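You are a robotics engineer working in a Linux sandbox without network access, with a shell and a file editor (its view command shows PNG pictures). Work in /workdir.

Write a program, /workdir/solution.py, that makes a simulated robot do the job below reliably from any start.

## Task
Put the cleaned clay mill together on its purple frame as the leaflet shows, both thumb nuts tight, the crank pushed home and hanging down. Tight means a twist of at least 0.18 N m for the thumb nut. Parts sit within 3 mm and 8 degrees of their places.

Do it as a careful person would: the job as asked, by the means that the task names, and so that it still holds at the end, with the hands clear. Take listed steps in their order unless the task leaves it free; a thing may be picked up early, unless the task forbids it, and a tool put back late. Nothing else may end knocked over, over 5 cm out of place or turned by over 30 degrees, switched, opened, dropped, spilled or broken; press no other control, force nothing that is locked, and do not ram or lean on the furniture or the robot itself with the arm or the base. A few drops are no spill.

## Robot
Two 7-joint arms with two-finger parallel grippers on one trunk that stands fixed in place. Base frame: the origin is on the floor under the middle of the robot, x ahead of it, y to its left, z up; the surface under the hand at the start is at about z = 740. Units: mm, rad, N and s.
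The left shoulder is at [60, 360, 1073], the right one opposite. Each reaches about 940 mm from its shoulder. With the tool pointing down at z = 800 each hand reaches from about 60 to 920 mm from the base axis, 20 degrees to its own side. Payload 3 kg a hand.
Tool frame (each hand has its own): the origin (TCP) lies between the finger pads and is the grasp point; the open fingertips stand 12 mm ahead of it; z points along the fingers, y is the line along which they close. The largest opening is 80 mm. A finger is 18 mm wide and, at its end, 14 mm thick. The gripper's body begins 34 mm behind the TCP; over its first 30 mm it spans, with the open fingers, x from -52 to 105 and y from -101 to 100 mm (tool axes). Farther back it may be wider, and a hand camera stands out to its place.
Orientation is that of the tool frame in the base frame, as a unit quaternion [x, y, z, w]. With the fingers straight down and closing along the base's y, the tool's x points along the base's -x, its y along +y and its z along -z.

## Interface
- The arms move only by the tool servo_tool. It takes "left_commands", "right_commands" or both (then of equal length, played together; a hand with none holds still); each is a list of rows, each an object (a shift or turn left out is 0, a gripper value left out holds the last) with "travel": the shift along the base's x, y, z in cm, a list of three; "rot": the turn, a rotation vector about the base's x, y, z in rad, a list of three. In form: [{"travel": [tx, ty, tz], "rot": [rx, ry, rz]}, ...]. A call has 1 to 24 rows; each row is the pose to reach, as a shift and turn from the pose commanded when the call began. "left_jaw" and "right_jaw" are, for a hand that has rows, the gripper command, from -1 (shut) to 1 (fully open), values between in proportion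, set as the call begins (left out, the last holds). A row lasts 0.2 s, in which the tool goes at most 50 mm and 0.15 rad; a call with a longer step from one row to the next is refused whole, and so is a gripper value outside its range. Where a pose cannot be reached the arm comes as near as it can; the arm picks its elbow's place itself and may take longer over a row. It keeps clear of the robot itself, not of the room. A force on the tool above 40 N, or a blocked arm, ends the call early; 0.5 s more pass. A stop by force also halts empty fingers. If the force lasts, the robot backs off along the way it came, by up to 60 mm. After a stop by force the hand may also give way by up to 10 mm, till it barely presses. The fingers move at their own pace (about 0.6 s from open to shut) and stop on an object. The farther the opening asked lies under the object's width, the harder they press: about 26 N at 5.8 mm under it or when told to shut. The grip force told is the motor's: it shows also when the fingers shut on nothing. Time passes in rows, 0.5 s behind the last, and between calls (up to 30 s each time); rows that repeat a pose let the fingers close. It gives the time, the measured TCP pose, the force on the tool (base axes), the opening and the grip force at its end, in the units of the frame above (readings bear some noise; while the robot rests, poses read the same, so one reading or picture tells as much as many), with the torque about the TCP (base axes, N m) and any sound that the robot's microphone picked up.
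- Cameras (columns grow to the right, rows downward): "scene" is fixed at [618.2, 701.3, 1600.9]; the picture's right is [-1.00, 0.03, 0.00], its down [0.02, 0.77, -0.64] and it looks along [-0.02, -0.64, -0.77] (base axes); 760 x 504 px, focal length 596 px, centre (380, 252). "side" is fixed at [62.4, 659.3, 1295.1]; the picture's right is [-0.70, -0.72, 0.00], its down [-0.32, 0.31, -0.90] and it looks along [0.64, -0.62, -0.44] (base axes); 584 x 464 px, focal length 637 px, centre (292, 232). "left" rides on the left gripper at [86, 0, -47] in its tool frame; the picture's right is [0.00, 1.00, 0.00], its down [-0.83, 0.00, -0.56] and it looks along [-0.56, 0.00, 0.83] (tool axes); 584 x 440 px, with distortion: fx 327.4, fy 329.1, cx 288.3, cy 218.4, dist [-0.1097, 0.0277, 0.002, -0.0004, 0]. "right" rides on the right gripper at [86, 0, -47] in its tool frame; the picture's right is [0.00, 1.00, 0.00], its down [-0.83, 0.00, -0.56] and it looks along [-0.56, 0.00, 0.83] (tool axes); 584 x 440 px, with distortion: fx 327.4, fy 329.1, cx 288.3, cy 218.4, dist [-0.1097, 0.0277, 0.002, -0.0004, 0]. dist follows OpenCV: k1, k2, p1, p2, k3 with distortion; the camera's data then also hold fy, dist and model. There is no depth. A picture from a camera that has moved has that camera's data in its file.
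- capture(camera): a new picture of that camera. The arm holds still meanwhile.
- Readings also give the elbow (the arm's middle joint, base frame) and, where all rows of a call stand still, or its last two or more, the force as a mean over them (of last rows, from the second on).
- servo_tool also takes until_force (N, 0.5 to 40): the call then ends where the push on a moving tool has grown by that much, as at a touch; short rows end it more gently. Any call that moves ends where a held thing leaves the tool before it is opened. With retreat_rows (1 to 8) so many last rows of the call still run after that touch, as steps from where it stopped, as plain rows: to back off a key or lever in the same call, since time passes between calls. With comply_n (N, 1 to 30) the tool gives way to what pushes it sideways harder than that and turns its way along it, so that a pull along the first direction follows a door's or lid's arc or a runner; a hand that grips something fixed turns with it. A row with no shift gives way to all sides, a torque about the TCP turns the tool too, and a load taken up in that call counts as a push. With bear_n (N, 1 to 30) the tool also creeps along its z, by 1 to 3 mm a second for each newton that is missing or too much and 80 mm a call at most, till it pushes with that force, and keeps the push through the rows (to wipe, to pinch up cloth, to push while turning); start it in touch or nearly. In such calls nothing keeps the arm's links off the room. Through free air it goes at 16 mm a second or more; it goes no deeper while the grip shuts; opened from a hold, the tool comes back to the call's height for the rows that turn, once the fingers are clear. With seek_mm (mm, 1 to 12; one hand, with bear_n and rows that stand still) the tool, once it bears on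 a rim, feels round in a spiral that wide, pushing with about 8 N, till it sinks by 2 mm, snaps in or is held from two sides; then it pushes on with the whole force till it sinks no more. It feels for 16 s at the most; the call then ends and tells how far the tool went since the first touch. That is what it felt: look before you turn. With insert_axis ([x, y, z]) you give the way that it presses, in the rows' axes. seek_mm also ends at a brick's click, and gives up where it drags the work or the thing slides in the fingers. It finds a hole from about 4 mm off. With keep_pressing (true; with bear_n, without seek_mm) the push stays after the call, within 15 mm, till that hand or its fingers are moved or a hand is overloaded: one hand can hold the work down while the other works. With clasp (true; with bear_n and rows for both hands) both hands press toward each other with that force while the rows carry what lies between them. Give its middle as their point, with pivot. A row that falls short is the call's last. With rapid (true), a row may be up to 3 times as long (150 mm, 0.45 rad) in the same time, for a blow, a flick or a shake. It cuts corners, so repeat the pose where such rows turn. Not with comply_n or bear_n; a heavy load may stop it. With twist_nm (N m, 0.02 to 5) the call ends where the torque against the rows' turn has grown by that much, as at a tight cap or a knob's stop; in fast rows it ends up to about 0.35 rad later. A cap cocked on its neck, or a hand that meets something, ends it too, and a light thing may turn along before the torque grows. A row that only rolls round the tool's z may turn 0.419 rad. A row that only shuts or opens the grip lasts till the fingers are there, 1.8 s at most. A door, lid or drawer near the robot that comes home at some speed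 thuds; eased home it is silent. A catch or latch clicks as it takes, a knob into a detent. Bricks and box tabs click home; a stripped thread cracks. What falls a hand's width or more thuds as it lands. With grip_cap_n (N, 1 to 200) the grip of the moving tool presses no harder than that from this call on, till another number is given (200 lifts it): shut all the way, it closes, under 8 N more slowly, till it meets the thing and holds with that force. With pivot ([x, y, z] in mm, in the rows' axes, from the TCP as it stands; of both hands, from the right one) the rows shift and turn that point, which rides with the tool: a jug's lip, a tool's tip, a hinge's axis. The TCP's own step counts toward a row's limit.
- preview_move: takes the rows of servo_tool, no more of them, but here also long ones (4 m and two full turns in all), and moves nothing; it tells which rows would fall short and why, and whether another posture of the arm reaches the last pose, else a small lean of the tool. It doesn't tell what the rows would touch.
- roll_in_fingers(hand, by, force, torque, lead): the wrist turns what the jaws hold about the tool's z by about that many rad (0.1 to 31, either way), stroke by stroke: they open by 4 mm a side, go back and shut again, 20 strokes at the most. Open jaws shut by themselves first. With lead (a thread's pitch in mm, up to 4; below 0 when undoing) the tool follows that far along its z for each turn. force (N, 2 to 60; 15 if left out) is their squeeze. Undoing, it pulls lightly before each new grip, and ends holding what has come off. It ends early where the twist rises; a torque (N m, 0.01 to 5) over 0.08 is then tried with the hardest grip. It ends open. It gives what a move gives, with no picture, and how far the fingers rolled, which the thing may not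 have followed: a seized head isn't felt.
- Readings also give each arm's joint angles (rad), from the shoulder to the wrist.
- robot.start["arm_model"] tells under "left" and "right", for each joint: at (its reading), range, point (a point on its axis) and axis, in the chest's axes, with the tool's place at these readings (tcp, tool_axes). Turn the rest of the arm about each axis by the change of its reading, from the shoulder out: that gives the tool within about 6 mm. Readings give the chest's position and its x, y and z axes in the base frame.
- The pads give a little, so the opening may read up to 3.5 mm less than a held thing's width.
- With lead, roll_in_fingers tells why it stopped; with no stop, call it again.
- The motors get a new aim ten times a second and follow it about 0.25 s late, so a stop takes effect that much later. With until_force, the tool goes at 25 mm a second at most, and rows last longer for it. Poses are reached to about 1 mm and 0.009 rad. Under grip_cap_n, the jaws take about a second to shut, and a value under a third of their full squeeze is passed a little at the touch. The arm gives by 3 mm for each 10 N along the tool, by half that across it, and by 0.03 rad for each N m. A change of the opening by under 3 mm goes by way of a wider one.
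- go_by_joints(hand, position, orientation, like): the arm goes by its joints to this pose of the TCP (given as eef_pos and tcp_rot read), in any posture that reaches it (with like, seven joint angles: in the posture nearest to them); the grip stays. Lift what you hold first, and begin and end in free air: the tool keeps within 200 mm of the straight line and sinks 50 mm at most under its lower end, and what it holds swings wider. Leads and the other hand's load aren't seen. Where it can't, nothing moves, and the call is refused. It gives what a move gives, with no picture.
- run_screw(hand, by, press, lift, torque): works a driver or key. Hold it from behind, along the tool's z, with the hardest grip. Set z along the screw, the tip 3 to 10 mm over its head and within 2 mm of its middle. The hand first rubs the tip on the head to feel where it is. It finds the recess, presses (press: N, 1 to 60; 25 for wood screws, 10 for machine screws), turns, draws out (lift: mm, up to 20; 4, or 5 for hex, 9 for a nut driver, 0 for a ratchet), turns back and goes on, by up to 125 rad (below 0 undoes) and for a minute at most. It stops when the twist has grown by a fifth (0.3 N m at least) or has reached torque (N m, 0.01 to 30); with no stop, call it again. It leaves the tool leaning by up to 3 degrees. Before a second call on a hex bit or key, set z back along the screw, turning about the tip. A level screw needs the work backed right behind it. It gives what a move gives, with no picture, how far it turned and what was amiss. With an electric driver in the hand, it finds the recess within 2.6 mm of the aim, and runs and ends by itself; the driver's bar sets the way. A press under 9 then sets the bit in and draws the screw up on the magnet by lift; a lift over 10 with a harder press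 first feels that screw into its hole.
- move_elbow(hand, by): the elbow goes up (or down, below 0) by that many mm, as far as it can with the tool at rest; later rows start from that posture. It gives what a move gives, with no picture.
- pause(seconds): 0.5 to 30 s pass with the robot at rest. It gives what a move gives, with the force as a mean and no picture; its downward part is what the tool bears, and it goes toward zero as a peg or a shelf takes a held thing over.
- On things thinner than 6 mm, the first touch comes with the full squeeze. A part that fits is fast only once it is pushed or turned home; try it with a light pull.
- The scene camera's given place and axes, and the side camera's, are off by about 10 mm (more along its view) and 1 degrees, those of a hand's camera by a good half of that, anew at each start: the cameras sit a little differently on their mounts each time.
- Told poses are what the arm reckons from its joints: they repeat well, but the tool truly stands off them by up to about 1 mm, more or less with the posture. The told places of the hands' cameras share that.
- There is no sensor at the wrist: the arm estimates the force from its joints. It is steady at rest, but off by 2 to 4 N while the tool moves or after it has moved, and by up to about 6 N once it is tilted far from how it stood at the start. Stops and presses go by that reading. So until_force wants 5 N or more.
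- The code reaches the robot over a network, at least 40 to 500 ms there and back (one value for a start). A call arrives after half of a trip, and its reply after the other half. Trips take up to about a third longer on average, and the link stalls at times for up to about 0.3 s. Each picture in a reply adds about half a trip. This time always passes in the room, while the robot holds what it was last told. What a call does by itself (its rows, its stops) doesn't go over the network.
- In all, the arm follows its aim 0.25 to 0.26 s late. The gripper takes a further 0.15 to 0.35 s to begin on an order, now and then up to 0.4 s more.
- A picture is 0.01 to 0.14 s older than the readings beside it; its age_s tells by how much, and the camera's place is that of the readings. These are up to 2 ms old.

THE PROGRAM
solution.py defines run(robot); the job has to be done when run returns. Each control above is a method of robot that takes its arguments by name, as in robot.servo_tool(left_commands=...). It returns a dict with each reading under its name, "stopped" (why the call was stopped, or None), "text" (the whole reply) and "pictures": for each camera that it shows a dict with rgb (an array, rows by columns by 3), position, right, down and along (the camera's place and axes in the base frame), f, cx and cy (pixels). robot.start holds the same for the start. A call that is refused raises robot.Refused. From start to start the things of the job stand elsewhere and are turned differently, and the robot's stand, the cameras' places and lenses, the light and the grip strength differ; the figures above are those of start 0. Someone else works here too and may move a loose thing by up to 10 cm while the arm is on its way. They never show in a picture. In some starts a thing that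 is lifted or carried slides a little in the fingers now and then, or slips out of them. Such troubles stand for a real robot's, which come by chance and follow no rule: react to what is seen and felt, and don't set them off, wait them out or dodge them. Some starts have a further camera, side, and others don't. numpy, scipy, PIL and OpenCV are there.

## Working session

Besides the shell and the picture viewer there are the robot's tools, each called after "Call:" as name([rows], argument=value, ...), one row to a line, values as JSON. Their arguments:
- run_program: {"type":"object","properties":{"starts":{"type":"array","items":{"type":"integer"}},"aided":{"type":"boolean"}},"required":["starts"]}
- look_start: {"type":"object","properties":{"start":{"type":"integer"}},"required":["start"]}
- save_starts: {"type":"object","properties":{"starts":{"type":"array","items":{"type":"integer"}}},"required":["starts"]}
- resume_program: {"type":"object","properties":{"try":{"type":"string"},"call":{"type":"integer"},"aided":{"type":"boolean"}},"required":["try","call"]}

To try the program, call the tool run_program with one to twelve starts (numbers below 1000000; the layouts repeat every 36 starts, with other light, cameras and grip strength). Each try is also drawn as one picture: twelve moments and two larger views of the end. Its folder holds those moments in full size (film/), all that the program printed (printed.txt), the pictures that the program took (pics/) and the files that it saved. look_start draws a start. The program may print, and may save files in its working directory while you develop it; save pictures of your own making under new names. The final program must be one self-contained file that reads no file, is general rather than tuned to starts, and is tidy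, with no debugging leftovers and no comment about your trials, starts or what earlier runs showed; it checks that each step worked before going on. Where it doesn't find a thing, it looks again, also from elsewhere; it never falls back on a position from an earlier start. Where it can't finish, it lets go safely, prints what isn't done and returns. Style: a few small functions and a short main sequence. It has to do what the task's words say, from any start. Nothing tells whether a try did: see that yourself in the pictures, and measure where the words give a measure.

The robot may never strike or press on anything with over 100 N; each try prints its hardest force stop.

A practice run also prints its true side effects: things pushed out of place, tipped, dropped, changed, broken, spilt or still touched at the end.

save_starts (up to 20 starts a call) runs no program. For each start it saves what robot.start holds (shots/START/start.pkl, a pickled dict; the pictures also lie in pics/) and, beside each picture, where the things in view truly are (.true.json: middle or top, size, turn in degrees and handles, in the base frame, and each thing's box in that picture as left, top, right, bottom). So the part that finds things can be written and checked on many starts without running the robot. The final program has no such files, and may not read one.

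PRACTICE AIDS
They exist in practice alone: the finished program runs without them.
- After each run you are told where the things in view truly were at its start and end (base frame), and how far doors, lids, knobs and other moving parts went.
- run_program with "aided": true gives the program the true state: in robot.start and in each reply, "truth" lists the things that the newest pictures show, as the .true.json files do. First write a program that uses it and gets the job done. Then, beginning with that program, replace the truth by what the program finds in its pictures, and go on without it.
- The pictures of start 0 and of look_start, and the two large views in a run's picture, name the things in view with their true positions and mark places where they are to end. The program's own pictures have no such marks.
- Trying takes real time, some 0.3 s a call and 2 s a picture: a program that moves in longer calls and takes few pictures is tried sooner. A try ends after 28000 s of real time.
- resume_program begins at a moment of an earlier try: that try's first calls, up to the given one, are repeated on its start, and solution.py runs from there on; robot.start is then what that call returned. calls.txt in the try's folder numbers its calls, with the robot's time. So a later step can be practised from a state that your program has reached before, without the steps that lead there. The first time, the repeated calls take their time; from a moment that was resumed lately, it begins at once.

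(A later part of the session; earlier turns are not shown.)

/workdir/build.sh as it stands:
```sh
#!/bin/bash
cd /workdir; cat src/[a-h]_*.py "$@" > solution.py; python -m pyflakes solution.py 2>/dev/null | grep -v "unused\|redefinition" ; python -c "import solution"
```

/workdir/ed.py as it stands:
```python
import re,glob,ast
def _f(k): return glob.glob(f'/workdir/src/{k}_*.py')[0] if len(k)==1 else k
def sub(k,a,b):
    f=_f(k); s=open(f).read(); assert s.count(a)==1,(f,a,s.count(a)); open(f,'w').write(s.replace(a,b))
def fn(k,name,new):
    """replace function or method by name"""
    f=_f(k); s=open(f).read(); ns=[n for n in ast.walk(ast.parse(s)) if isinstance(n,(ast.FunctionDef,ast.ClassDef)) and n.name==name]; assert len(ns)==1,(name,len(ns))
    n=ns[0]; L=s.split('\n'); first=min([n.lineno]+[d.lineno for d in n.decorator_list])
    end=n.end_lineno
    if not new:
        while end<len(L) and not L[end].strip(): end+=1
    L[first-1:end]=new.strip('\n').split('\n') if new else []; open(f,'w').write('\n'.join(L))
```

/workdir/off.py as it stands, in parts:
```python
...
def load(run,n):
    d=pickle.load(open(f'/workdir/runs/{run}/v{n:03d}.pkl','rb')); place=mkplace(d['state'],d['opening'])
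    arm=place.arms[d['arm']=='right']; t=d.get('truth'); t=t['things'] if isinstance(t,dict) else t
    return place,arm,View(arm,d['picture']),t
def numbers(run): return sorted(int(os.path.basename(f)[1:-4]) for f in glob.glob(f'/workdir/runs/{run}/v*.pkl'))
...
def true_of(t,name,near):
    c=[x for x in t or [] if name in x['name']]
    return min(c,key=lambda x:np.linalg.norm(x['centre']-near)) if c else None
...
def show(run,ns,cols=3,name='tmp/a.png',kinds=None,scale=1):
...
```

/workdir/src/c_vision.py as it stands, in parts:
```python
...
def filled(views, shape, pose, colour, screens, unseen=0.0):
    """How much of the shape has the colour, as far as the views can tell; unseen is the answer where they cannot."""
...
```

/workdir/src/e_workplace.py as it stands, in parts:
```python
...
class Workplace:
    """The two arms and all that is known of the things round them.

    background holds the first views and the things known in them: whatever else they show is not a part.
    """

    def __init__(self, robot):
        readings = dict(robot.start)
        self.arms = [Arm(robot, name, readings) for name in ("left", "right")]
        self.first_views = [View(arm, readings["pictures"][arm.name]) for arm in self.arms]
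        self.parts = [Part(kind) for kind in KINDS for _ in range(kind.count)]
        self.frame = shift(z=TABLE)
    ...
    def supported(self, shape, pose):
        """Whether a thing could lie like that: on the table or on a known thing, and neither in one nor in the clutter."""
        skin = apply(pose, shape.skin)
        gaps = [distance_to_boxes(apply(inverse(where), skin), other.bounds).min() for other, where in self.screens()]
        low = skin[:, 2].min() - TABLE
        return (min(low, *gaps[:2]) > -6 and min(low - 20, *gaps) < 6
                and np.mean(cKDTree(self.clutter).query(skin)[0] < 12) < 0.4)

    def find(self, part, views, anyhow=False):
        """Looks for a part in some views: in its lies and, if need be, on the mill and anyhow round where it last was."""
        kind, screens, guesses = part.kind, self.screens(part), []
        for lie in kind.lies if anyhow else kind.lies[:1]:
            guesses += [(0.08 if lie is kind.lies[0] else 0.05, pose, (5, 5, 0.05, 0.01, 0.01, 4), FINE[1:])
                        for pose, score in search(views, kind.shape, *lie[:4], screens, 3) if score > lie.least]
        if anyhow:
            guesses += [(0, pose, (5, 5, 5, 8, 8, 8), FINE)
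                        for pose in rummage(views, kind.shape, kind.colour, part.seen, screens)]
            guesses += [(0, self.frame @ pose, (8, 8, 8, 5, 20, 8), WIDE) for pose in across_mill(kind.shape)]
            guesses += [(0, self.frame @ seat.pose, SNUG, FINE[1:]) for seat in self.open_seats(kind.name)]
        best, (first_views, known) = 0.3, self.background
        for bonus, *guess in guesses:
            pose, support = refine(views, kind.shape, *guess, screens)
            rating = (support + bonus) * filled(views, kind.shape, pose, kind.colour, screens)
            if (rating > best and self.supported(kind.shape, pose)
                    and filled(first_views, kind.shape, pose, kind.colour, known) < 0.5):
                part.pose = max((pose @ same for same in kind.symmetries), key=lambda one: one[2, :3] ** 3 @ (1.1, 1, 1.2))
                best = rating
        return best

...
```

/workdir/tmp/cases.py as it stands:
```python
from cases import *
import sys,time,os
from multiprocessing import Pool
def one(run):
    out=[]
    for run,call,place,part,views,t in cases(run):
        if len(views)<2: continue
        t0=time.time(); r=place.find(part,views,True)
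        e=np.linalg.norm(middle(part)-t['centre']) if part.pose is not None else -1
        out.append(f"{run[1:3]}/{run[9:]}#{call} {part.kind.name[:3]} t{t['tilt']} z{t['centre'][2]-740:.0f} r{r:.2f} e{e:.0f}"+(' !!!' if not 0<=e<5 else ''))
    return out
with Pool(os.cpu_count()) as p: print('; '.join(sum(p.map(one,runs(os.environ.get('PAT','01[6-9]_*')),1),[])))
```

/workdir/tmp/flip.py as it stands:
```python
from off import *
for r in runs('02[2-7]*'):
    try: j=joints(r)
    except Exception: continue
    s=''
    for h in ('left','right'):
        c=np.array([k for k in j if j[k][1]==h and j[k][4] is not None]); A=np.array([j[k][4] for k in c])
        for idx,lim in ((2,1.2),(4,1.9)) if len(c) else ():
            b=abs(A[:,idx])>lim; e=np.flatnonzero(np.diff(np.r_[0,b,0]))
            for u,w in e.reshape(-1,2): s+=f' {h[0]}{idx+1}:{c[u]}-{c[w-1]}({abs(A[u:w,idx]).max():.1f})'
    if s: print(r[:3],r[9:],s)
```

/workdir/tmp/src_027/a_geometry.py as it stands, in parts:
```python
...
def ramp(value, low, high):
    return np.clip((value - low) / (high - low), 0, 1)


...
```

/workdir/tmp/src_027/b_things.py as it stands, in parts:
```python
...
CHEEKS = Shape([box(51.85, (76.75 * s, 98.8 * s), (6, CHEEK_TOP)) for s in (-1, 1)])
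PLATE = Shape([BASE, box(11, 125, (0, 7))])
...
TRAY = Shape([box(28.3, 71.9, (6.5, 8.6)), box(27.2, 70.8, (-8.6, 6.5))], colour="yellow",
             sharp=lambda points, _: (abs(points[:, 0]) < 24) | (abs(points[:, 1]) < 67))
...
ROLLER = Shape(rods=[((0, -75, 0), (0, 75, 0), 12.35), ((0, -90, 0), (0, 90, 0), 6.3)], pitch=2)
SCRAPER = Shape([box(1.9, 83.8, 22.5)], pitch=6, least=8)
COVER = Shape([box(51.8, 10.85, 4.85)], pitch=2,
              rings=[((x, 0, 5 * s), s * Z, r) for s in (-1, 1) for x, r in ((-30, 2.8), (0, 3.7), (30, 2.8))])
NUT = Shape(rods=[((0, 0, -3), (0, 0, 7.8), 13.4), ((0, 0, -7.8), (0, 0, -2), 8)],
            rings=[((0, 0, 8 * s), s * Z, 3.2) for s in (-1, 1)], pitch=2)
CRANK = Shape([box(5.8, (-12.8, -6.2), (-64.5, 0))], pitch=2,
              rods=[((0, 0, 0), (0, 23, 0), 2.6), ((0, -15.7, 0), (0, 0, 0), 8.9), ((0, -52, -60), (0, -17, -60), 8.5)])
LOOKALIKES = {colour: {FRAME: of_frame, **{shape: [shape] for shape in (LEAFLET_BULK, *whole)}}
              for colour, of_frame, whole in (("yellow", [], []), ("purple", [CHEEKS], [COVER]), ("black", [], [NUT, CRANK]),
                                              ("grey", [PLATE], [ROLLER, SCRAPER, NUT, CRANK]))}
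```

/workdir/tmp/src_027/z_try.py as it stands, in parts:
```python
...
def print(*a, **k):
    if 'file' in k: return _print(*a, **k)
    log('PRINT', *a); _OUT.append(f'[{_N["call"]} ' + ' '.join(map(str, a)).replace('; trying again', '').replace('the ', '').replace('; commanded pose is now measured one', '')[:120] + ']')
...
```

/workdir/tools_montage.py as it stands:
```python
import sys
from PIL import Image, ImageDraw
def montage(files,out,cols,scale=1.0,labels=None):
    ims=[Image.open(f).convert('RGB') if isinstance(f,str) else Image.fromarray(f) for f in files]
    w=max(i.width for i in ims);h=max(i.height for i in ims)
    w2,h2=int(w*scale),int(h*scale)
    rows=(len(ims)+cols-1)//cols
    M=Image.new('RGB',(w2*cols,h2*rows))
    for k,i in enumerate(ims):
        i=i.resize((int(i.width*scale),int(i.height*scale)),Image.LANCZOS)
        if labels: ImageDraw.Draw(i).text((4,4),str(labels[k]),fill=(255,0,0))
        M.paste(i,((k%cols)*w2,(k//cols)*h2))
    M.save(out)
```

Call:
run_program(starts=[264,275,259,288,290,293,297,301], aided=true)

```text
start 264: the program ran to its end; ended at 1158 s after 363 calls; force stops 0; side effects: none; picture: runs/028_start264/film.png
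truly, at the start (base frame, mm): steel roller middle [731.0, 227.0, 763.0], turned 171.0 degrees; scraper plate middle [629.0, 243.0, 771.0], turned -99.0 degrees; bearing cover middle [495.0, -235.0, 745.0], turned 177.0 degrees; steel roller middle [787.0, 218.0, 763.0], turned -9.0 degrees; scraper plate middle [673.0, 236.0, 771.0], turned -99.0 degrees; bearing cover middle [727.0, -257.0, 745.0], turned -1.0 degrees; catch tray middle [908.0, -342.0, 749.0], turned 171.0 degrees; crank handle middle [585.0, -302.0, 749.0], turned -79.0 degrees; thumb nut middle [628.0, 20.0, 748.0], turned 57.0 degrees; thumb nut middle [455.0, -32.0, 748.0], turned 12.0 degrees; drying rest middle [708.0, 230.0, 750.0], turned -99.0 degrees; black daisy bead middle [625.0, -467.0, 759.0], turned 127.0 degrees; pink round bead middle [685.0, -444.0, 756.0], turned -159.0 degrees
truly, at the end (base frame, mm): steel roller middle [719.0, -50.0, 831.0], turned 0.0 degrees; scraper plate middle [663.0, -49.0, 823.0], turned -90.0 degrees; bearing cover middle [706.0, -138.0, 851.0], turned -90.0 degrees; steel roller middle [691.0, -50.0, 831.0], turned -180.0 degrees; scraper plate middle [747.0, -49.0, 823.0], turned -90.0 degrees; bearing cover middle [705.0, 38.0, 851.0], turned -90.0 degrees; catch tray middle [705.0, -50.0, 755.0], turned 90.0 degrees; crank handle middle [690.0, -162.0, 800.0], turned -90.0 degrees; thumb nut middle [705.0, -138.0, 864.0], turned 161.0 degrees; thumb nut middle [705.0, 38.0, 864.0], turned 2.0 degrees; black daisy bead middle [625.0, -467.0, 759.0], turned 127.0 degrees; silver end cap middle [625.0, -513.0, 756.0], turned 90.0 degrees; bead board middle [655.0, -490.0, 748.0], turned -90.0 degrees; yellow drum bead middle [685.0, -490.0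, 757.0], turned 164.0 degrees; pink round bead middle [685.0, -444.0, 756.0], turned -159.0 degrees; purple round bead middle [685.0, -536.0, 757.0], turned 90.0 degrees
tra [61 left arm was stopped on its way: stopped in row 20 (left hand): held thing left tool] rol rol scr scr cov cov nut aside265 nut cra cpu 176 rss 301

start 275: the program ran to its end; ended at 636 s after 311 calls; force stops 0; side effects: none; picture: runs/028_start275/film.png
truly, at the start (base frame, mm): steel roller middle [727.0, 231.0, 763.0], turned -177.0 degrees; scraper plate middle [624.0, 226.0, 771.0], turned -87.0 degrees; bearing cover middle [793.0, -93.0, 745.0], turned 13.0 degrees; steel roller middle [784.0, 233.0, 763.0], turned 3.0 degrees; scraper plate middle [669.0, 228.0, 771.0], turned -87.0 degrees; bearing cover middle [758.0, -242.0, 745.0], turned 134.0 degrees; catch tray middle [880.0, -264.0, 749.0], turned -84.0 degrees; crank handle middle [499.0, -107.0, 749.0], turned -99.0 degrees; thumb nut middle [807.0, 103.0, 748.0], turned 142.0 degrees; thumb nut middle [546.0, 101.0, 748.0], turned -165.0 degrees; black daisy bead middle [625.0, -417.0, 759.0], turned 127.0 degrees; pink round bead middle [685.0, -394.0, 756.0], turned -159.0 degrees; drying rest middle [705.0, 230.0, 750.0], turned -87.0 degrees; silver end cap middle [625.0, -463.0, 756.0], turned 90.0 degrees; bead board middle [655.0, -440.0, 748.0], turned -90.0 degrees; yellow drum bead middle [685.0, -440.0, 757.0], turned 164.0 degrees
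truly, at the end (base frame, mm): steel roller middle [727.0, 231.0, 763.0], turned -177.0 degrees; scraper plate middle [624.0, 226.0, 771.0], turned -87.0 degrees; bearing cover middle [793.0, -93.0, 745.0], turned 13.0 degrees; steel roller middle [784.0, 233.0, 763.0], turned 3.0 degrees; scraper plate middle [669.0, 228.0, 771.0], turned -87.0 degrees; bearing cover middle [758.0, -242.0, 745.0], turned 134.0 degrees; catch tray middle [880.0, -264.0, 749.0], turned -84.0 degrees; crank handle middle [499.0, -107.0, 749.0], turned -99.0 degrees; thumb nut middle [807.0, 103.0, 748.0], turned 142.0 degrees; thumb nut middle [546.0, 101.0, 748.0], turned -165.0 degrees; silver end cap middle [625.0, -463.0, 756.0], turned 90.0 degrees; black daisy bead middle [625.0, -417.0, 759.0], turned 127.0 degrees; bead board middle [655.0, -440.0, 748.0], turned -90.0 degrees; purple round bead middle [685.0, -486.0, 757.0], turned 90.0 degrees; yellow drum bead middle [685.0, -440.0, 757.0], turned 164.0 degrees; pink round bead middle [685.0, -394.0, 756.0], turned -159.0 degrees
[38 tray was not between fingers] [57 tray is nowhere to be seen] [73 tray is no longer where it was] [95 tray is nowhere to be seen] [123 tray is nowhere to be seen] [149 tray is nowhere to be seen] [175 tray is nowhere to be seen] [202 tray is nowhere to be seen] [227 tray is nowhere to be seen] [254 tray is nowhere to be seen] [280 tray is nowhere to be seen] [308 tray is nowhere to be seen] [310 giving up: too many mishaps in one step. Not in place: tray, cover, cover, roller, roller, crank, scraper, scraper, nut,] cpu 226 rss 339

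start 259: the program ran to its end; ended at 1353 s after 395 calls; force stops 0; side effects: none; picture: runs/028_start259/film.png
truly, at the start (base frame, mm): steel roller middle [755.0, 225.0, 763.0], turned 165.0 degrees; scraper plate middle [656.0, 252.0, 771.0], turned -105.0 degrees; bearing cover middle [856.0, -37.0, 745.0], turned -168.0 degrees; steel roller middle [810.0, 210.0, 763.0], turned -15.0 degrees; scraper plate middle [700.0, 240.0, 771.0], turned -105.0 degrees; bearing cover middle [831.0, -275.0, 745.0], turned -58.0 degrees; catch tray middle [818.0, -184.0, 749.0], turned 2.0 degrees; crank handle middle [597.0, -118.0, 749.0], turned -68.0 degrees; thumb nut middle [545.0, 238.0, 748.0], turned -32.0 degrees; thumb nut middle [444.0, -139.0, 748.0], turned -158.0 degrees; black daisy bead middle [675.0, -417.0, 759.0], turned 127.0 degrees; drying rest middle [734.0, 231.0, 750.0], turned -105.0 degrees; pink round bead middle [735.0, -394.0, 756.0], turned -159.0 degrees; pen blank middle [845.0, -405.0, 822.0], turned -90.0 degrees; yellow drum bead middle [735.0, -440.0, 757.0], turned 164.0 degrees; bead board middle [705.0, -440.0, 748.0], turned -90.0 degrees
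truly, at the end (base frame, mm): steel roller middle [768.0, 0.0, 831.0], turned 0.0 degrees; scraper plate middle [713.0, 0.0, 823.0], turned -90.0 degrees; bearing cover middle [756.0, -88.0, 851.0], turned -90.0 degrees; steel roller middle [742.0, -1.0, 831.0], turned 180.0 degrees; scraper plate middle [797.0, 1.0, 823.0], turned 90.0 degrees; bearing cover middle [755.0, 88.0, 851.0], turned 90.0 degrees; catch tray middle [755.0, 0.0, 755.0], turned -90.0 degrees; crank handle middle [741.0, -112.0, 800.0], turned -90.0 degrees; thumb nut middle [755.0, 88.0, 864.0], turned -48.0 degrees; thumb nut middle [755.0, -88.0, 864.0], turned 75.0 degrees; silver end cap middle [675.0, -463.0, 756.0], turned 90.0 degrees; black daisy bead middle [675.0, -417.0, 759.0], turned 127.0 degrees; bead board middle [705.0, -440.0, 748.0], turned -90.0 degrees; purple round bead middle [735.0, -486.0, 757.0], turned 90.0 degrees; yellow drum bead middle [735.0, -440.0, 757.0], turned 164.0 degrees
aside39 tra drag62 drag73 rol rol scr scr [199 cover has slid too far in fingers] aside201 [215 left arm was stopped on its way: stopped in row 7 (left hand): held thing left tool] cov aside252 cov nut nut cra cpu 224 rss 310

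start 288: the program ran to its end; ended at 1088 s after 331 calls; force stops 0; side effects: none; picture: runs/028_start288/film.png
truly, at the start (base frame, mm): steel roller middle [652.0, 289.0, 763.0], turned -170.0 degrees; scraper plate middle [551.0, 271.0, 771.0], turned -80.0 degrees; bearing cover middle [930.0, -205.0, 745.0], turned -131.0 degrees; steel roller middle [708.0, 298.0, 763.0], turned 10.0 degrees; scraper plate middle [595.0, 278.0, 771.0], turned -80.0 degrees; bearing cover middle [508.0, 57.0, 745.0], turned 123.0 degrees; catch tray middle [825.0, -174.0, 749.0], turned -88.0 degrees; crank handle middle [583.0, -164.0, 749.0], turned -87.0 degrees; thumb nut middle [698.0, -183.0, 748.0], turned -123.0 degrees; thumb nut middle [667.0, -237.0, 748.0], turned 81.0 degrees; drying rest middle [630.0, 285.0, 750.0], turned -80.0 degrees; leaflet middle [888.0, 144.0, 873.0], turned -82.0 degrees; black daisy bead middle [625.0, -417.0, 759.0], turned 127.0 degrees; pink round bead middle [685.0, -394.0, 756.0], turned -159.0 degrees; silver end cap middle [625.0, -463.0, 756.0], turned 90.0 degrees; bead board middle [655.0, -440.0, 748.0], turned -90.0 degrees
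truly, at the end (base frame, mm): steel roller middle [718.0, 0.0, 831.0], turned 0.0 degrees; scraper plate middle [663.0, 1.0, 823.0], turned -90.0 degrees; bearing cover middle [706.0, -87.0, 851.0], turned -90.0 degrees; steel roller middle [691.0, 0.0, 831.0], turned -180.0 degrees; scraper plate middle [747.0, 0.0, 823.0], turned -90.0 degrees; bearing cover middle [705.0, 89.0, 851.0], turned -90.0 degrees; catch tray middle [705.0, 1.0, 755.0], turned -90.0 degrees; crank handle middle [691.0, -112.0, 800.0], turned -90.0 degrees; thumb nut middle [705.0, 88.0, 864.0], turned 115.0 degrees; thumb nut middle [705.0, -88.0, 864.0], turned -105.0 degrees; silver end cap middle [625.0, -463.0, 756.0], turned 90.0 degrees; black daisy bead middle [625.0, -417.0, 759.0], turned 127.0 degrees; bead board middle [655.0, -440.0, 748.0], turned -90.0 degrees; purple round bead middle [685.0, -486.0, 757.0], turned 90.0 degrees; yellow drum bead middle [685.0, -440.0, 757.0], turned 164.0 degrees; pink round bead middle [685.0, -394.0, 756.0], turned -159.0 degrees
aside40 tra rol rol scr scr cov cov nut nut cra cpu 152 rss 283

start 290: the program ran to its end; ended at 1225 s after 358 calls; force stops 0; side effects: none; picture: runs/028_start290/film.png
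truly, at the start (base frame, mm): steel roller middle [726.0, 230.0, 763.0], turned 170.0 degrees; scraper plate middle [624.0, 248.0, 771.0], turned -100.0 degrees; bearing cover middle [614.0, -130.0, 745.0], turned 34.0 degrees; steel roller middle [782.0, 220.0, 763.0], turned -10.0 degrees; scraper plate middle [669.0, 240.0, 771.0], turned -100.0 degrees; bearing cover middle [766.0, -346.0, 745.0], turned -104.0 degrees; catch tray middle [935.0, -334.0, 749.0], turned 24.0 degrees; crank handle middle [575.0, -257.0, 749.0], turned -55.0 degrees; thumb nut middle [820.0, -210.0, 748.0], turned 149.0 degrees; thumb nut middle [504.0, 8.0, 748.0], turned -167.0 degrees; drying rest middle [704.0, 234.0, 750.0], turned -100.0 degrees; black daisy bead middle [675.0, -467.0, 759.0], turned 127.0 degrees
truly, at the end (base frame, mm): steel roller middle [742.0, -49.0, 831.0], turned 180.0 degrees; scraper plate middle [713.0, -49.0, 823.0], turned -90.0 degrees; bearing cover middle [756.0, 38.0, 851.0], turned 91.0 degrees; steel roller middle [768.0, -50.0, 831.0], turned 0.0 degrees; scraper plate middle [797.0, -49.0, 823.0], turned 90.0 degrees; bearing cover middle [755.0, -138.0, 851.0], turned -90.0 degrees; catch tray middle [755.0, -49.0, 755.0], turned 90.0 degrees; crank handle middle [739.0, -162.0, 800.0], turned -90.0 degrees; thumb nut middle [755.0, -138.0, 864.0], turned 19.0 degrees; thumb nut middle [755.0, 38.0, 864.0], turned -61.0 degrees; black daisy bead middle [675.0, -467.0, 759.0], turned 127.0 degrees; silver end cap middle [675.0, -513.0, 756.0], turned 90.0 degrees; bead board middle [705.0, -490.0, 748.0], turned -90.0 degrees; yellow drum bead middle [735.0, -490.0, 757.0], turned 164.0 degrees; pink round bead middle [735.0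, -444.0, 756.0], turned -159.0 degrees; purple round bead middle [735.0, -536.0, 757.0], turned 90.0 degrees
[34 tray is no longer where it was] drag42 tra rol rol scr scr [178 cover slipped out of fingers] cov cov nut nut cra cpu 149 rss 302

start 293: the program ran to its end; ended at 1054 s after 370 calls; force stops 0; side effects: none; picture: runs/028_start293/film.png
truly, at the start (base frame, mm): steel roller middle [681.0, 288.0, 763.0], turned -162.0 degrees; scraper plate middle [584.0, 256.0, 771.0], turned -72.0 degrees; bearing cover middle [874.0, -194.0, 745.0], turned -91.0 degrees; steel roller middle [736.0, 306.0, 763.0], turned 18.0 degrees; scraper plate middle [626.0, 270.0, 771.0], turned -72.0 degrees; bearing cover middle [572.0, -67.0, 745.0], turned -75.0 degrees; catch tray middle [807.0, -299.0, 749.0], turned 156.0 degrees; crank handle middle [531.0, -231.0, 749.0], turned -90.0 degrees; thumb nut middle [771.0, -142.0, 748.0], turned 62.0 degrees; thumb nut middle [558.0, 130.0, 748.0], turned -178.0 degrees; pink round bead middle [685.0, -394.0, 756.0], turned -159.0 degrees; pen blank middle [795.0, -405.0, 822.0], turned -90.0 degrees; black daisy bead middle [625.0, -417.0, 759.0], turned 127.0 degrees; yellow drum bead middle [685.0, -440.0, 757.0], turned 164.0 degrees; bead board middle [655.0, -440.0, 748.0], turned -90.0 degrees; silver end cap middle [625.0, -463.0, 756.0], turned 90.0 degrees
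truly, at the end (base frame, mm): steel roller middle [692.0, 0.0, 831.0], turned 0.0 degrees; scraper plate middle [663.0, 0.0, 823.0], turned -90.0 degrees; bearing cover middle [705.0, -87.0, 851.0], turned 90.0 degrees; steel roller middle [718.0, 1.0, 831.0], turned 0.0 degrees; scraper plate middle [747.0, 1.0, 823.0], turned -90.0 degrees; bearing cover middle [706.0, 88.0, 851.0], turned 90.0 degrees; catch tray middle [705.0, 0.0, 755.0], turned -90.0 degrees; crank handle middle [691.0, -112.0, 800.0], turned -90.0 degrees; thumb nut middle [705.0, -88.0, 864.0], turned -129.0 degrees; thumb nut middle [705.0, 88.0, 864.0], turned 116.0 degrees; silver end cap middle [625.0, -463.0, 756.0], turned 90.0 degrees; black daisy bead middle [625.0, -417.0, 759.0], turned 127.0 degrees; bead board middle [655.0, -440.0, 748.0], turned -90.0 degrees; purple round bead middle [685.0, -486.0, 757.0], turned 90.0 degrees; yellow drum bead middle [685.0, -440.0, 757.0], turned 164.0 degrees; pink round bead middle [685.0, -394.0, 756.0], turned -159.0 degrees
aside39 [50 tray slipped out of fingers] tra rol rol scr scr cov aside208 cov nut nut cra cpu 141 rss 302

start 297: the program ran to its end; ended at 1116 s after 397 calls; force stops 0; side effects: none; picture: runs/028_start297/film.png
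truly, at the start (base frame, mm): steel roller middle [649.0, 352.0, 763.0], turned 172.0 degrees; scraper plate middle [547.0, 365.0, 771.0], turned -98.0 degrees; bearing cover middle [557.0, 29.0, 745.0], turned 21.0 degrees; steel roller middle [705.0, 344.0, 763.0], turned -8.0 degrees; scraper plate middle [591.0, 359.0, 771.0], turned -98.0 degrees; bearing cover middle [797.0, -93.0, 745.0], turned 6.0 degrees; catch tray middle [915.0, -187.0, 749.0], turned -178.0 degrees; crank handle middle [604.0, -139.0, 749.0], turned -116.0 degrees; thumb nut middle [611.0, 158.0, 748.0], turned 167.0 degrees; thumb nut middle [803.0, -210.0, 748.0], turned -8.0 degrees; drying rest middle [626.0, 355.0, 750.0], turned -98.0 degrees
truly, at the end (base frame, mm): steel roller middle [742.0, 101.0, 831.0], turned 0.0 degrees; scraper plate middle [713.0, 101.0, 823.0], turned -90.0 degrees; bearing cover middle [755.0, 188.0, 851.0], turned 90.0 degrees; steel roller middle [768.0, 101.0, 831.0], turned 0.0 degrees; scraper plate middle [797.0, 100.0, 823.0], turned -90.0 degrees; bearing cover middle [755.0, 12.0, 851.0], turned -90.0 degrees; catch tray middle [755.0, 100.0, 755.0], turned -90.0 degrees; crank handle middle [741.0, -12.0, 800.0], turned -90.0 degrees; thumb nut middle [755.0, 188.0, 864.0], turned 164.0 degrees; thumb nut middle [755.0, 12.0, 864.0], turned 163.0 degrees; drying rest middle [626.0, 355.0, 750.0], turned -98.0 degrees; silver end cap middle [675.0, -363.0, 756.0], turned 90.0 degrees; black daisy bead middle [675.0, -317.0, 759.0], turned 127.0 degrees
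aside39 tra rol [94 left arm was stopped on its way: stopped in row 9 (left hand): held thing left tool] rol scr scr [185 left arm was stopped on its way: stopped in row 15 (left hand): held thing left tool] cov cov nut [312 nut did not go in] nut cra cpu 148 rss 305

start 301: the program ran to its end; ended at 1064 s after 351 calls; force stops 0; side effects: none; picture: runs/028_start301/film.png
truly, at the start (base frame, mm): steel roller middle [656.0, 243.0, 763.0], turned -159.0 degrees; scraper plate middle [560.0, 206.0, 771.0], turned -69.0 degrees; bearing cover middle [489.0, -45.0, 745.0], turned 18.0 degrees; steel roller middle [709.0, 264.0, 763.0], turned 21.0 degrees; scraper plate middle [602.0, 223.0, 771.0], turned -69.0 degrees; bearing cover middle [769.0, -242.0, 745.0], turned 8.0 degrees; catch tray middle [927.0, -232.0, 749.0], turned -24.0 degrees; crank handle middle [575.0, -254.0, 749.0], turned -89.0 degrees; thumb nut middle [496.0, -206.0, 748.0], turned -4.0 degrees; thumb nut middle [665.0, -163.0, 748.0], turned 86.0 degrees; drying rest middle [635.0, 235.0, 750.0], turned -69.0 degrees; black daisy bead middle [625.0, -417.0, 759.0], turned 127.0 degrees; pink round bead middle [685.0, -394.0, 756.0], turned -159.0 degrees; pen blank middle [795.0, -405.0, 822.0], turned -90.0 degrees; yellow drum bead middle [685.0, -440.0, 757.0], turned 164.0 degrees; silver end cap middle [625.0, -463.0, 756.0], turned 90.0 degrees
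truly, at the end (base frame, mm): steel roller middle [691.0, 0.0, 831.0], turned -180.0 degrees; scraper plate middle [747.0, 0.0, 823.0], turned -90.0 degrees; bearing cover middle [705.0, 88.0, 851.0], turned 90.0 degrees; steel roller middle [718.0, 0.0, 831.0], turned 0.0 degrees; scraper plate middle [663.0, 1.0, 823.0], turned -90.0 degrees; bearing cover middle [706.0, -88.0, 851.0], turned 90.0 degrees; catch tray middle [705.0, 0.0, 755.0], turned -90.0 degrees; crank handle middle [691.0, -112.0, 800.0], turned -90.0 degrees; thumb nut middle [705.0, -88.0, 864.0], turned -127.0 degrees; thumb nut middle [705.0, 88.0, 864.0], turned -41.0 degrees; silver end cap middle [625.0, -463.0, 756.0], turned 90.0 degrees; black daisy bead middle [625.0, -417.0, 759.0], turned 127.0 degrees; bead board middle [655.0, -440.0, 748.0], turned -90.0 degrees; purple round bead middle [685.0, -486.0, 757.0], turned 90.0 degrees; yellow drum bead middle [685.0, -440.0, 757.0], turned 164.0 degrees; pink round bead middle [685.0, -394.0, 756.0], turned -159.0 degrees
aside39 tra rol rol scr scr cov cov [205 nut is no longer where it was] nut nut cra cpu 138 rss 302
```

```bash
cd /workdir && tr ';' '\n' < tmp/cases.out | grep -c . ; tr ';' '\n' < tmp/cases.out | grep '!!!\|Error'; ./build.sh; sed -i "s/runs('02\[2-7\]\*')/runs(os.environ['PAT'])/" tmp/flip.py; PAT='028*' python - < tmp/flip.py; grep -h "REFUSED" runs/028*/log.txt | cut -c1-200; grep -c go_by runs/028*/log.txt
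```

```text
120
 25/213#131 rol t90 z12 r0.44 e8 !!!
 26/217#402 nut t0 z8 r0.92 e132 !!!
 26/217#632 nut t90 z103 r0.37 e8 !!!
 26/220#106 rol t38 z83 r0.30 e-1 !!!
 26/229#185 scr t90 z6 r0.35 e38 !!!
 26/232#309 scr t90 z108 r0.41 e762 !!!
 26/232#362 cov t0 z115 r0.35 e36 !!!
028 259  r3:164-177(1.3)
028 293  r3:134-147(1.6)
028 301  l3:116-129(1.6)
runs/028_start259/log.txt:1
runs/028_start264/log.txt:0
runs/028_start275/log.txt:0
runs/028_start288/log.txt:0
runs/028_start290/log.txt:0
runs/028_start293/log.txt:1
runs/028_start297/log.txt:0
runs/028_start301/log.txt:1
```

```bash
cd /workdir && ./lg.sh 028_start275 33 76 150 | grep -v "^#4[2-9]\|^#5"; python - <<'E'
from off import *
r='028_start275'; N=[n for n in numbers(r) if 33<n<76]; print(N)
for n in N[:3]+N[-2:]:
    t=true_of(load(r,n)[3],'tray',np.zeros(3)); print(n,t and (t['centre'],t['yaw'],t['tilt']))
show(r,N[:6]+N[-3:],kinds=('tray',),scale=.9)
E
```

```text
#33 t86 r 16r [446.1 272.5 -240.5] {jaw: -0.66} -> [845.7 -197.5 809.6] o 13.7 0.0
 v34 TRAY sup 0.99 moved [-0.61 1.91 -0.01] [0. 0. 0.72] at [879.75 -263.83 748.95]
#35 t87 r 2r [1.2 1.8 -9.7] -> [847.7 -195.9 799.7] o 13.7 0.0
#36 t90 r 10r [11.5 1.2 -43.4] {uf: 8.0} -> [859.2 -194.5 759.5] F [-0.4 -0.4 5.9] o 13.7 0.0
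#37 t91 r 5r [0. 0. 0.] {jaw: -0.66} -> [859.2 -194.5 759.5] F [-0.2 -0.5 6.2] o 13.7 0.1
#38 t93 r 5r [-14.2 -1.4 53.1] -> [844.8 -195.6 809.3] o 13.7 0.1
PRINT the tray was not between the fingers; trying again
#39 t94 l 2r [0. 0. 0.] -> [399.8 469.6 1049.6] o 80.0 0.1
#40 t96 r 6r [0. 0. 170.5] -> [844.3 -195.9 980.3] o 13.7 0.1
===== lost40 call 40 cpu 46
#41 t98 r 11r [-38.1 5.2 39.3] {jaw: 1.0} -> [806.0 -190.9 1020.3] o 80.0 0.0
FIND tray [42 44 46] rating 0.30 None
FIND tray [42 44 46 49 51 54 57] rating 0.30 None
PRINT the tray is nowhere to be seen; trying again
===== lost59 call 59 cpu 63
#60 t142 r move_elbow {hand: right by: 100} -> [634.0 -240.1 1024.9] o 80.0 0.0 {right OOR: row 1}
#61 t145 r 9r [-1.6 312.7 -5.5] {jaw: 1.0} -> [632.4 72.4 1019.7] o 80.0 0.0
#63 t146 r move_elbow {hand: right by: 100} -> [632.2 72.7 1020.7] o 80.0 0.0 {right OOR: row 1}
#64 t149 r 10r [-26.6 -100.1 -1.3] {jaw: 1.0} -> [605.6 -27.2 1018.3] o 80.0 0.1
#66 t152 r 11r [82. -75.2 0.3] {jaw: 1.0} -> [687.6 -103.2 1018.8] o 80.0 0.1
#68 t155 r 11r [102.7 42.7 0.1] {jaw: 1.0} -> [790.5 -59.8 1019.0] o 80.0 0.1
FIND tray [62 65 67 69] rating 0.30 [843.56 -228.89 798.84 -48.11 17.1 -123.41]
#70 t171 r move_elbow {hand: right by: 100} -> [790.3 -59.9 1018.9] o 80.0 0.0 {right OOR: row 1}
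#71 t176 r 24r [37.2 -158. -132.] {jaw: -0.24} -> [827.3 -217.5 886.6] o 30.8 0.1
#72 t178 r 5r [6.5 -27.5 -23.] {jaw: -0.24} -> [834.2 -245.1 864.3] o 30.8 0.0
 v73 TRAY sup 0.06 moved [3.39 1.5 0.] [-0. -0. 0.68] at [846.94 -227.39 798.84]
PRINT the tray is no longer where it was; trying again
#74 t179 l 2r [0. 0. 0.] -> [400.0 469.6 1049.8] o 80.0 0.0
#75 t180 r 4r [0. 0. 116.] -> [833.7 -245.6 979.9] o 30.8 0.0
===== lost75 call 75 cpu 78
#76 t182 r 4r [-60.2 91.2 39.4] {jaw: 1.0} -> [773.8 -154.1 1019.1] o 80.0 0.0
[34, 42, 44, 46, 49, 51, 54, 57, 62, 65, 67, 69, 73]
34 ([880.0, -264.0, 749.0], -84.0, 0)
42 ([880.0, -264.0, 749.0], -84.0, 0)
44 ([880.0, -264.0, 749.0], -84.0, 0)
69 ([880.0, -264.0, 749.0], -84.0, 0)
73 ([880.0, -264.0, 749.0], -84.0, 0)
```

View /workdir/tmp/a.png

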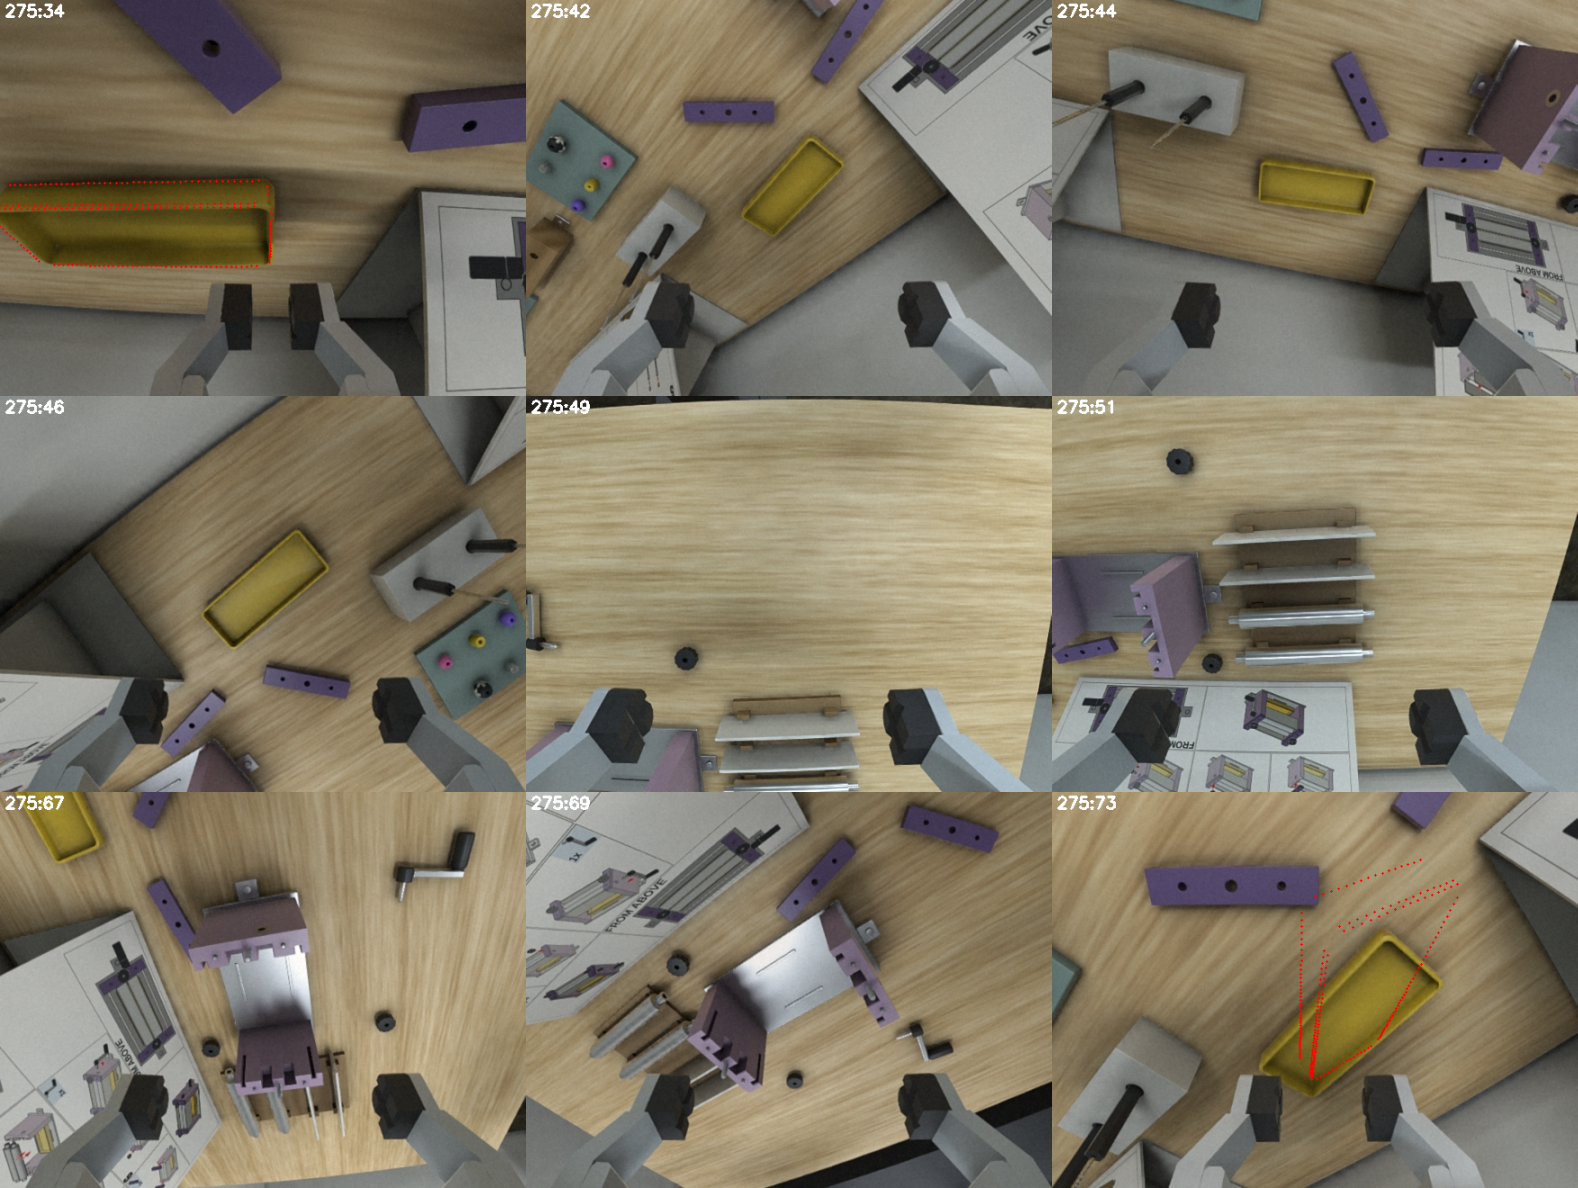

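```bash
cd /workdir && python - <<'E'
from ed import *
sub('b','''for colour, of_frame, whole in (("yellow", [], []), ("purple", [CHEEKS], [COVER]), ("black", [], [NUT, CRANK]),
                                              ("grey", [PLATE], [ROLLER, SCRAPER, NUT, CRANK]))}''','''for colour, of_frame, whole in (("yellow", [], [TRAY]), ("purple", [CHEEKS], [COVER]),
                                              ("black", [], [NUT, CRANK]), ("grey", [PLATE], [ROLLER, SCRAPER, NUT, CRANK]))}''')
sub('e','''            if (rating > best and self.supported(kind.shape, pose)
                    and filled(first_views, kind.shape, pose, kind.colour, known) < 0.5):
''','''            if rating > best:
                rating -= 0.3 * ramp(filled(first_views, kind.shape, pose, kind.colour, known), 0.4, 0.6)
            if rating > best and self.supported(kind.shape, pose):
''')
sub('e','whatever else they show is not a part.','whatever else they show is hardly a part.')
E
./build.sh; cat cases.py; grep -h "^FIND" runs/02[78]*/log.txt | awk '{for(i=1;i<=NF;i++) if($i=="rating") print $2,$(i+1)}' | sort -k1,1 -k2,2n | awk '{a[$1]=a[$1]" "$2} END{for(k in a) print k, substr(a[k],1,150)}'
```

```text
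"""all locate events so far: cases() -> (run, call, place, part, views, truth thing)"""
from off import *
import re
def cases(pat='01[6-9]_*',kinds=None):
    for run in [r for p in pat.split(',') for r in runs(p)]:
        last=None; seen=[]
        for l in open(f'/workdir/runs/{run}/log.txt'):
            m=re.match(r'===== lost(\d+)',l)
            if m: last=int(m[1])
            m=re.match(r'FIND (\w+) \[(.*?)\]',l)
            if m and last:
                ns=[int(x) for x in m[2].split(',')]; call,last=last,None
                if kinds and m[1] not in kinds: continue
                place=ck(run,f'lost{call}'); L=[load(run,n) for n in ns if n>call]
                part=[p for p in place.loose(m[1]) if p.pose is None][0]
                T=[t for x in L for t in x[3] or [] if m[1] in t['name']]
                mid=lambda p:apply(p.pose,(p.kind.shape.bounds[:,0].min(0)+p.kind.shape.bounds[:,1].max(0))/2)
                T=[t for t in T if all(p.pose is None or p.kind is not part.kind or np.linalg.norm(mid(p)-t['centre'])>8 for p in place.parts)]
                if not T or any(np.allclose(T[0]['centre'],s,atol=3) for s in seen): continue
                seen.append(T[0]['centre']); yield run,call,place,part,[x[2] for x in L],T[0]
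def middle(part): return apply(part.pose,(part.kind.shape.bounds[:,0].min(0)+part.kind.shape.bounds[:,1].max(0))/2)
scraper  0.54 0.55 0.56 0.56 0.56 0.56 0.57 0.58 0.58 0.58 0.60 0.60 0.60 0.61 0.62 0.62 0.63 0.63 0.63 0.64 0.65 0.66 0.66 0.67 0.68 0.68 0.68 0.69 0.69 0.70
nut  0.47 0.49 0.50 0.56 0.57 0.59 0.59 0.62 0.62 0.64 0.65 0.65 0.66 0.67 0.69 0.69 0.70 0.70 0.70 0.71 0.73 0.73 0.73 0.73 0.73 0.76 0.78 0.79 0.79 0.80
roller  0.54 0.57 0.57 0.58 0.59 0.60 0.64 0.65 0.65 0.65 0.66 0.67 0.67 0.68 0.68 0.69 0.69 0.70 0.70 0.70 0.70 0.70 0.71 0.72 0.72 0.74 0.74 0.75 0.75 0.76
crank  0.54 0.59 0.59 0.62 0.68 0.71 0.72 0.72 0.72 0.72 0.73 0.74 0.76 0.77 0.78 0.78 0.79 0.83
cover  0.70 0.71 0.72 0.73 0.75 0.75 0.79 0.79 0.80 0.81 0.82 0.83 0.83 0.83 0.84 0.85 0.85 0.85 0.86 0.88 0.90 0.90 0.90 0.91 0.92 0.94 0.94 0.95 0.95 0.96
tray  0.30 0.30 0.30 0.30 0.30 0.30 0.30 0.30 0.30 0.30 0.30 0.30 0.30 0.30 0.30 0.30 0.30 0.30 0.30 0.30 0.30 0.68 0.71 0.74 0.78 0.78 0.80 0.80 0.81 0.83
```

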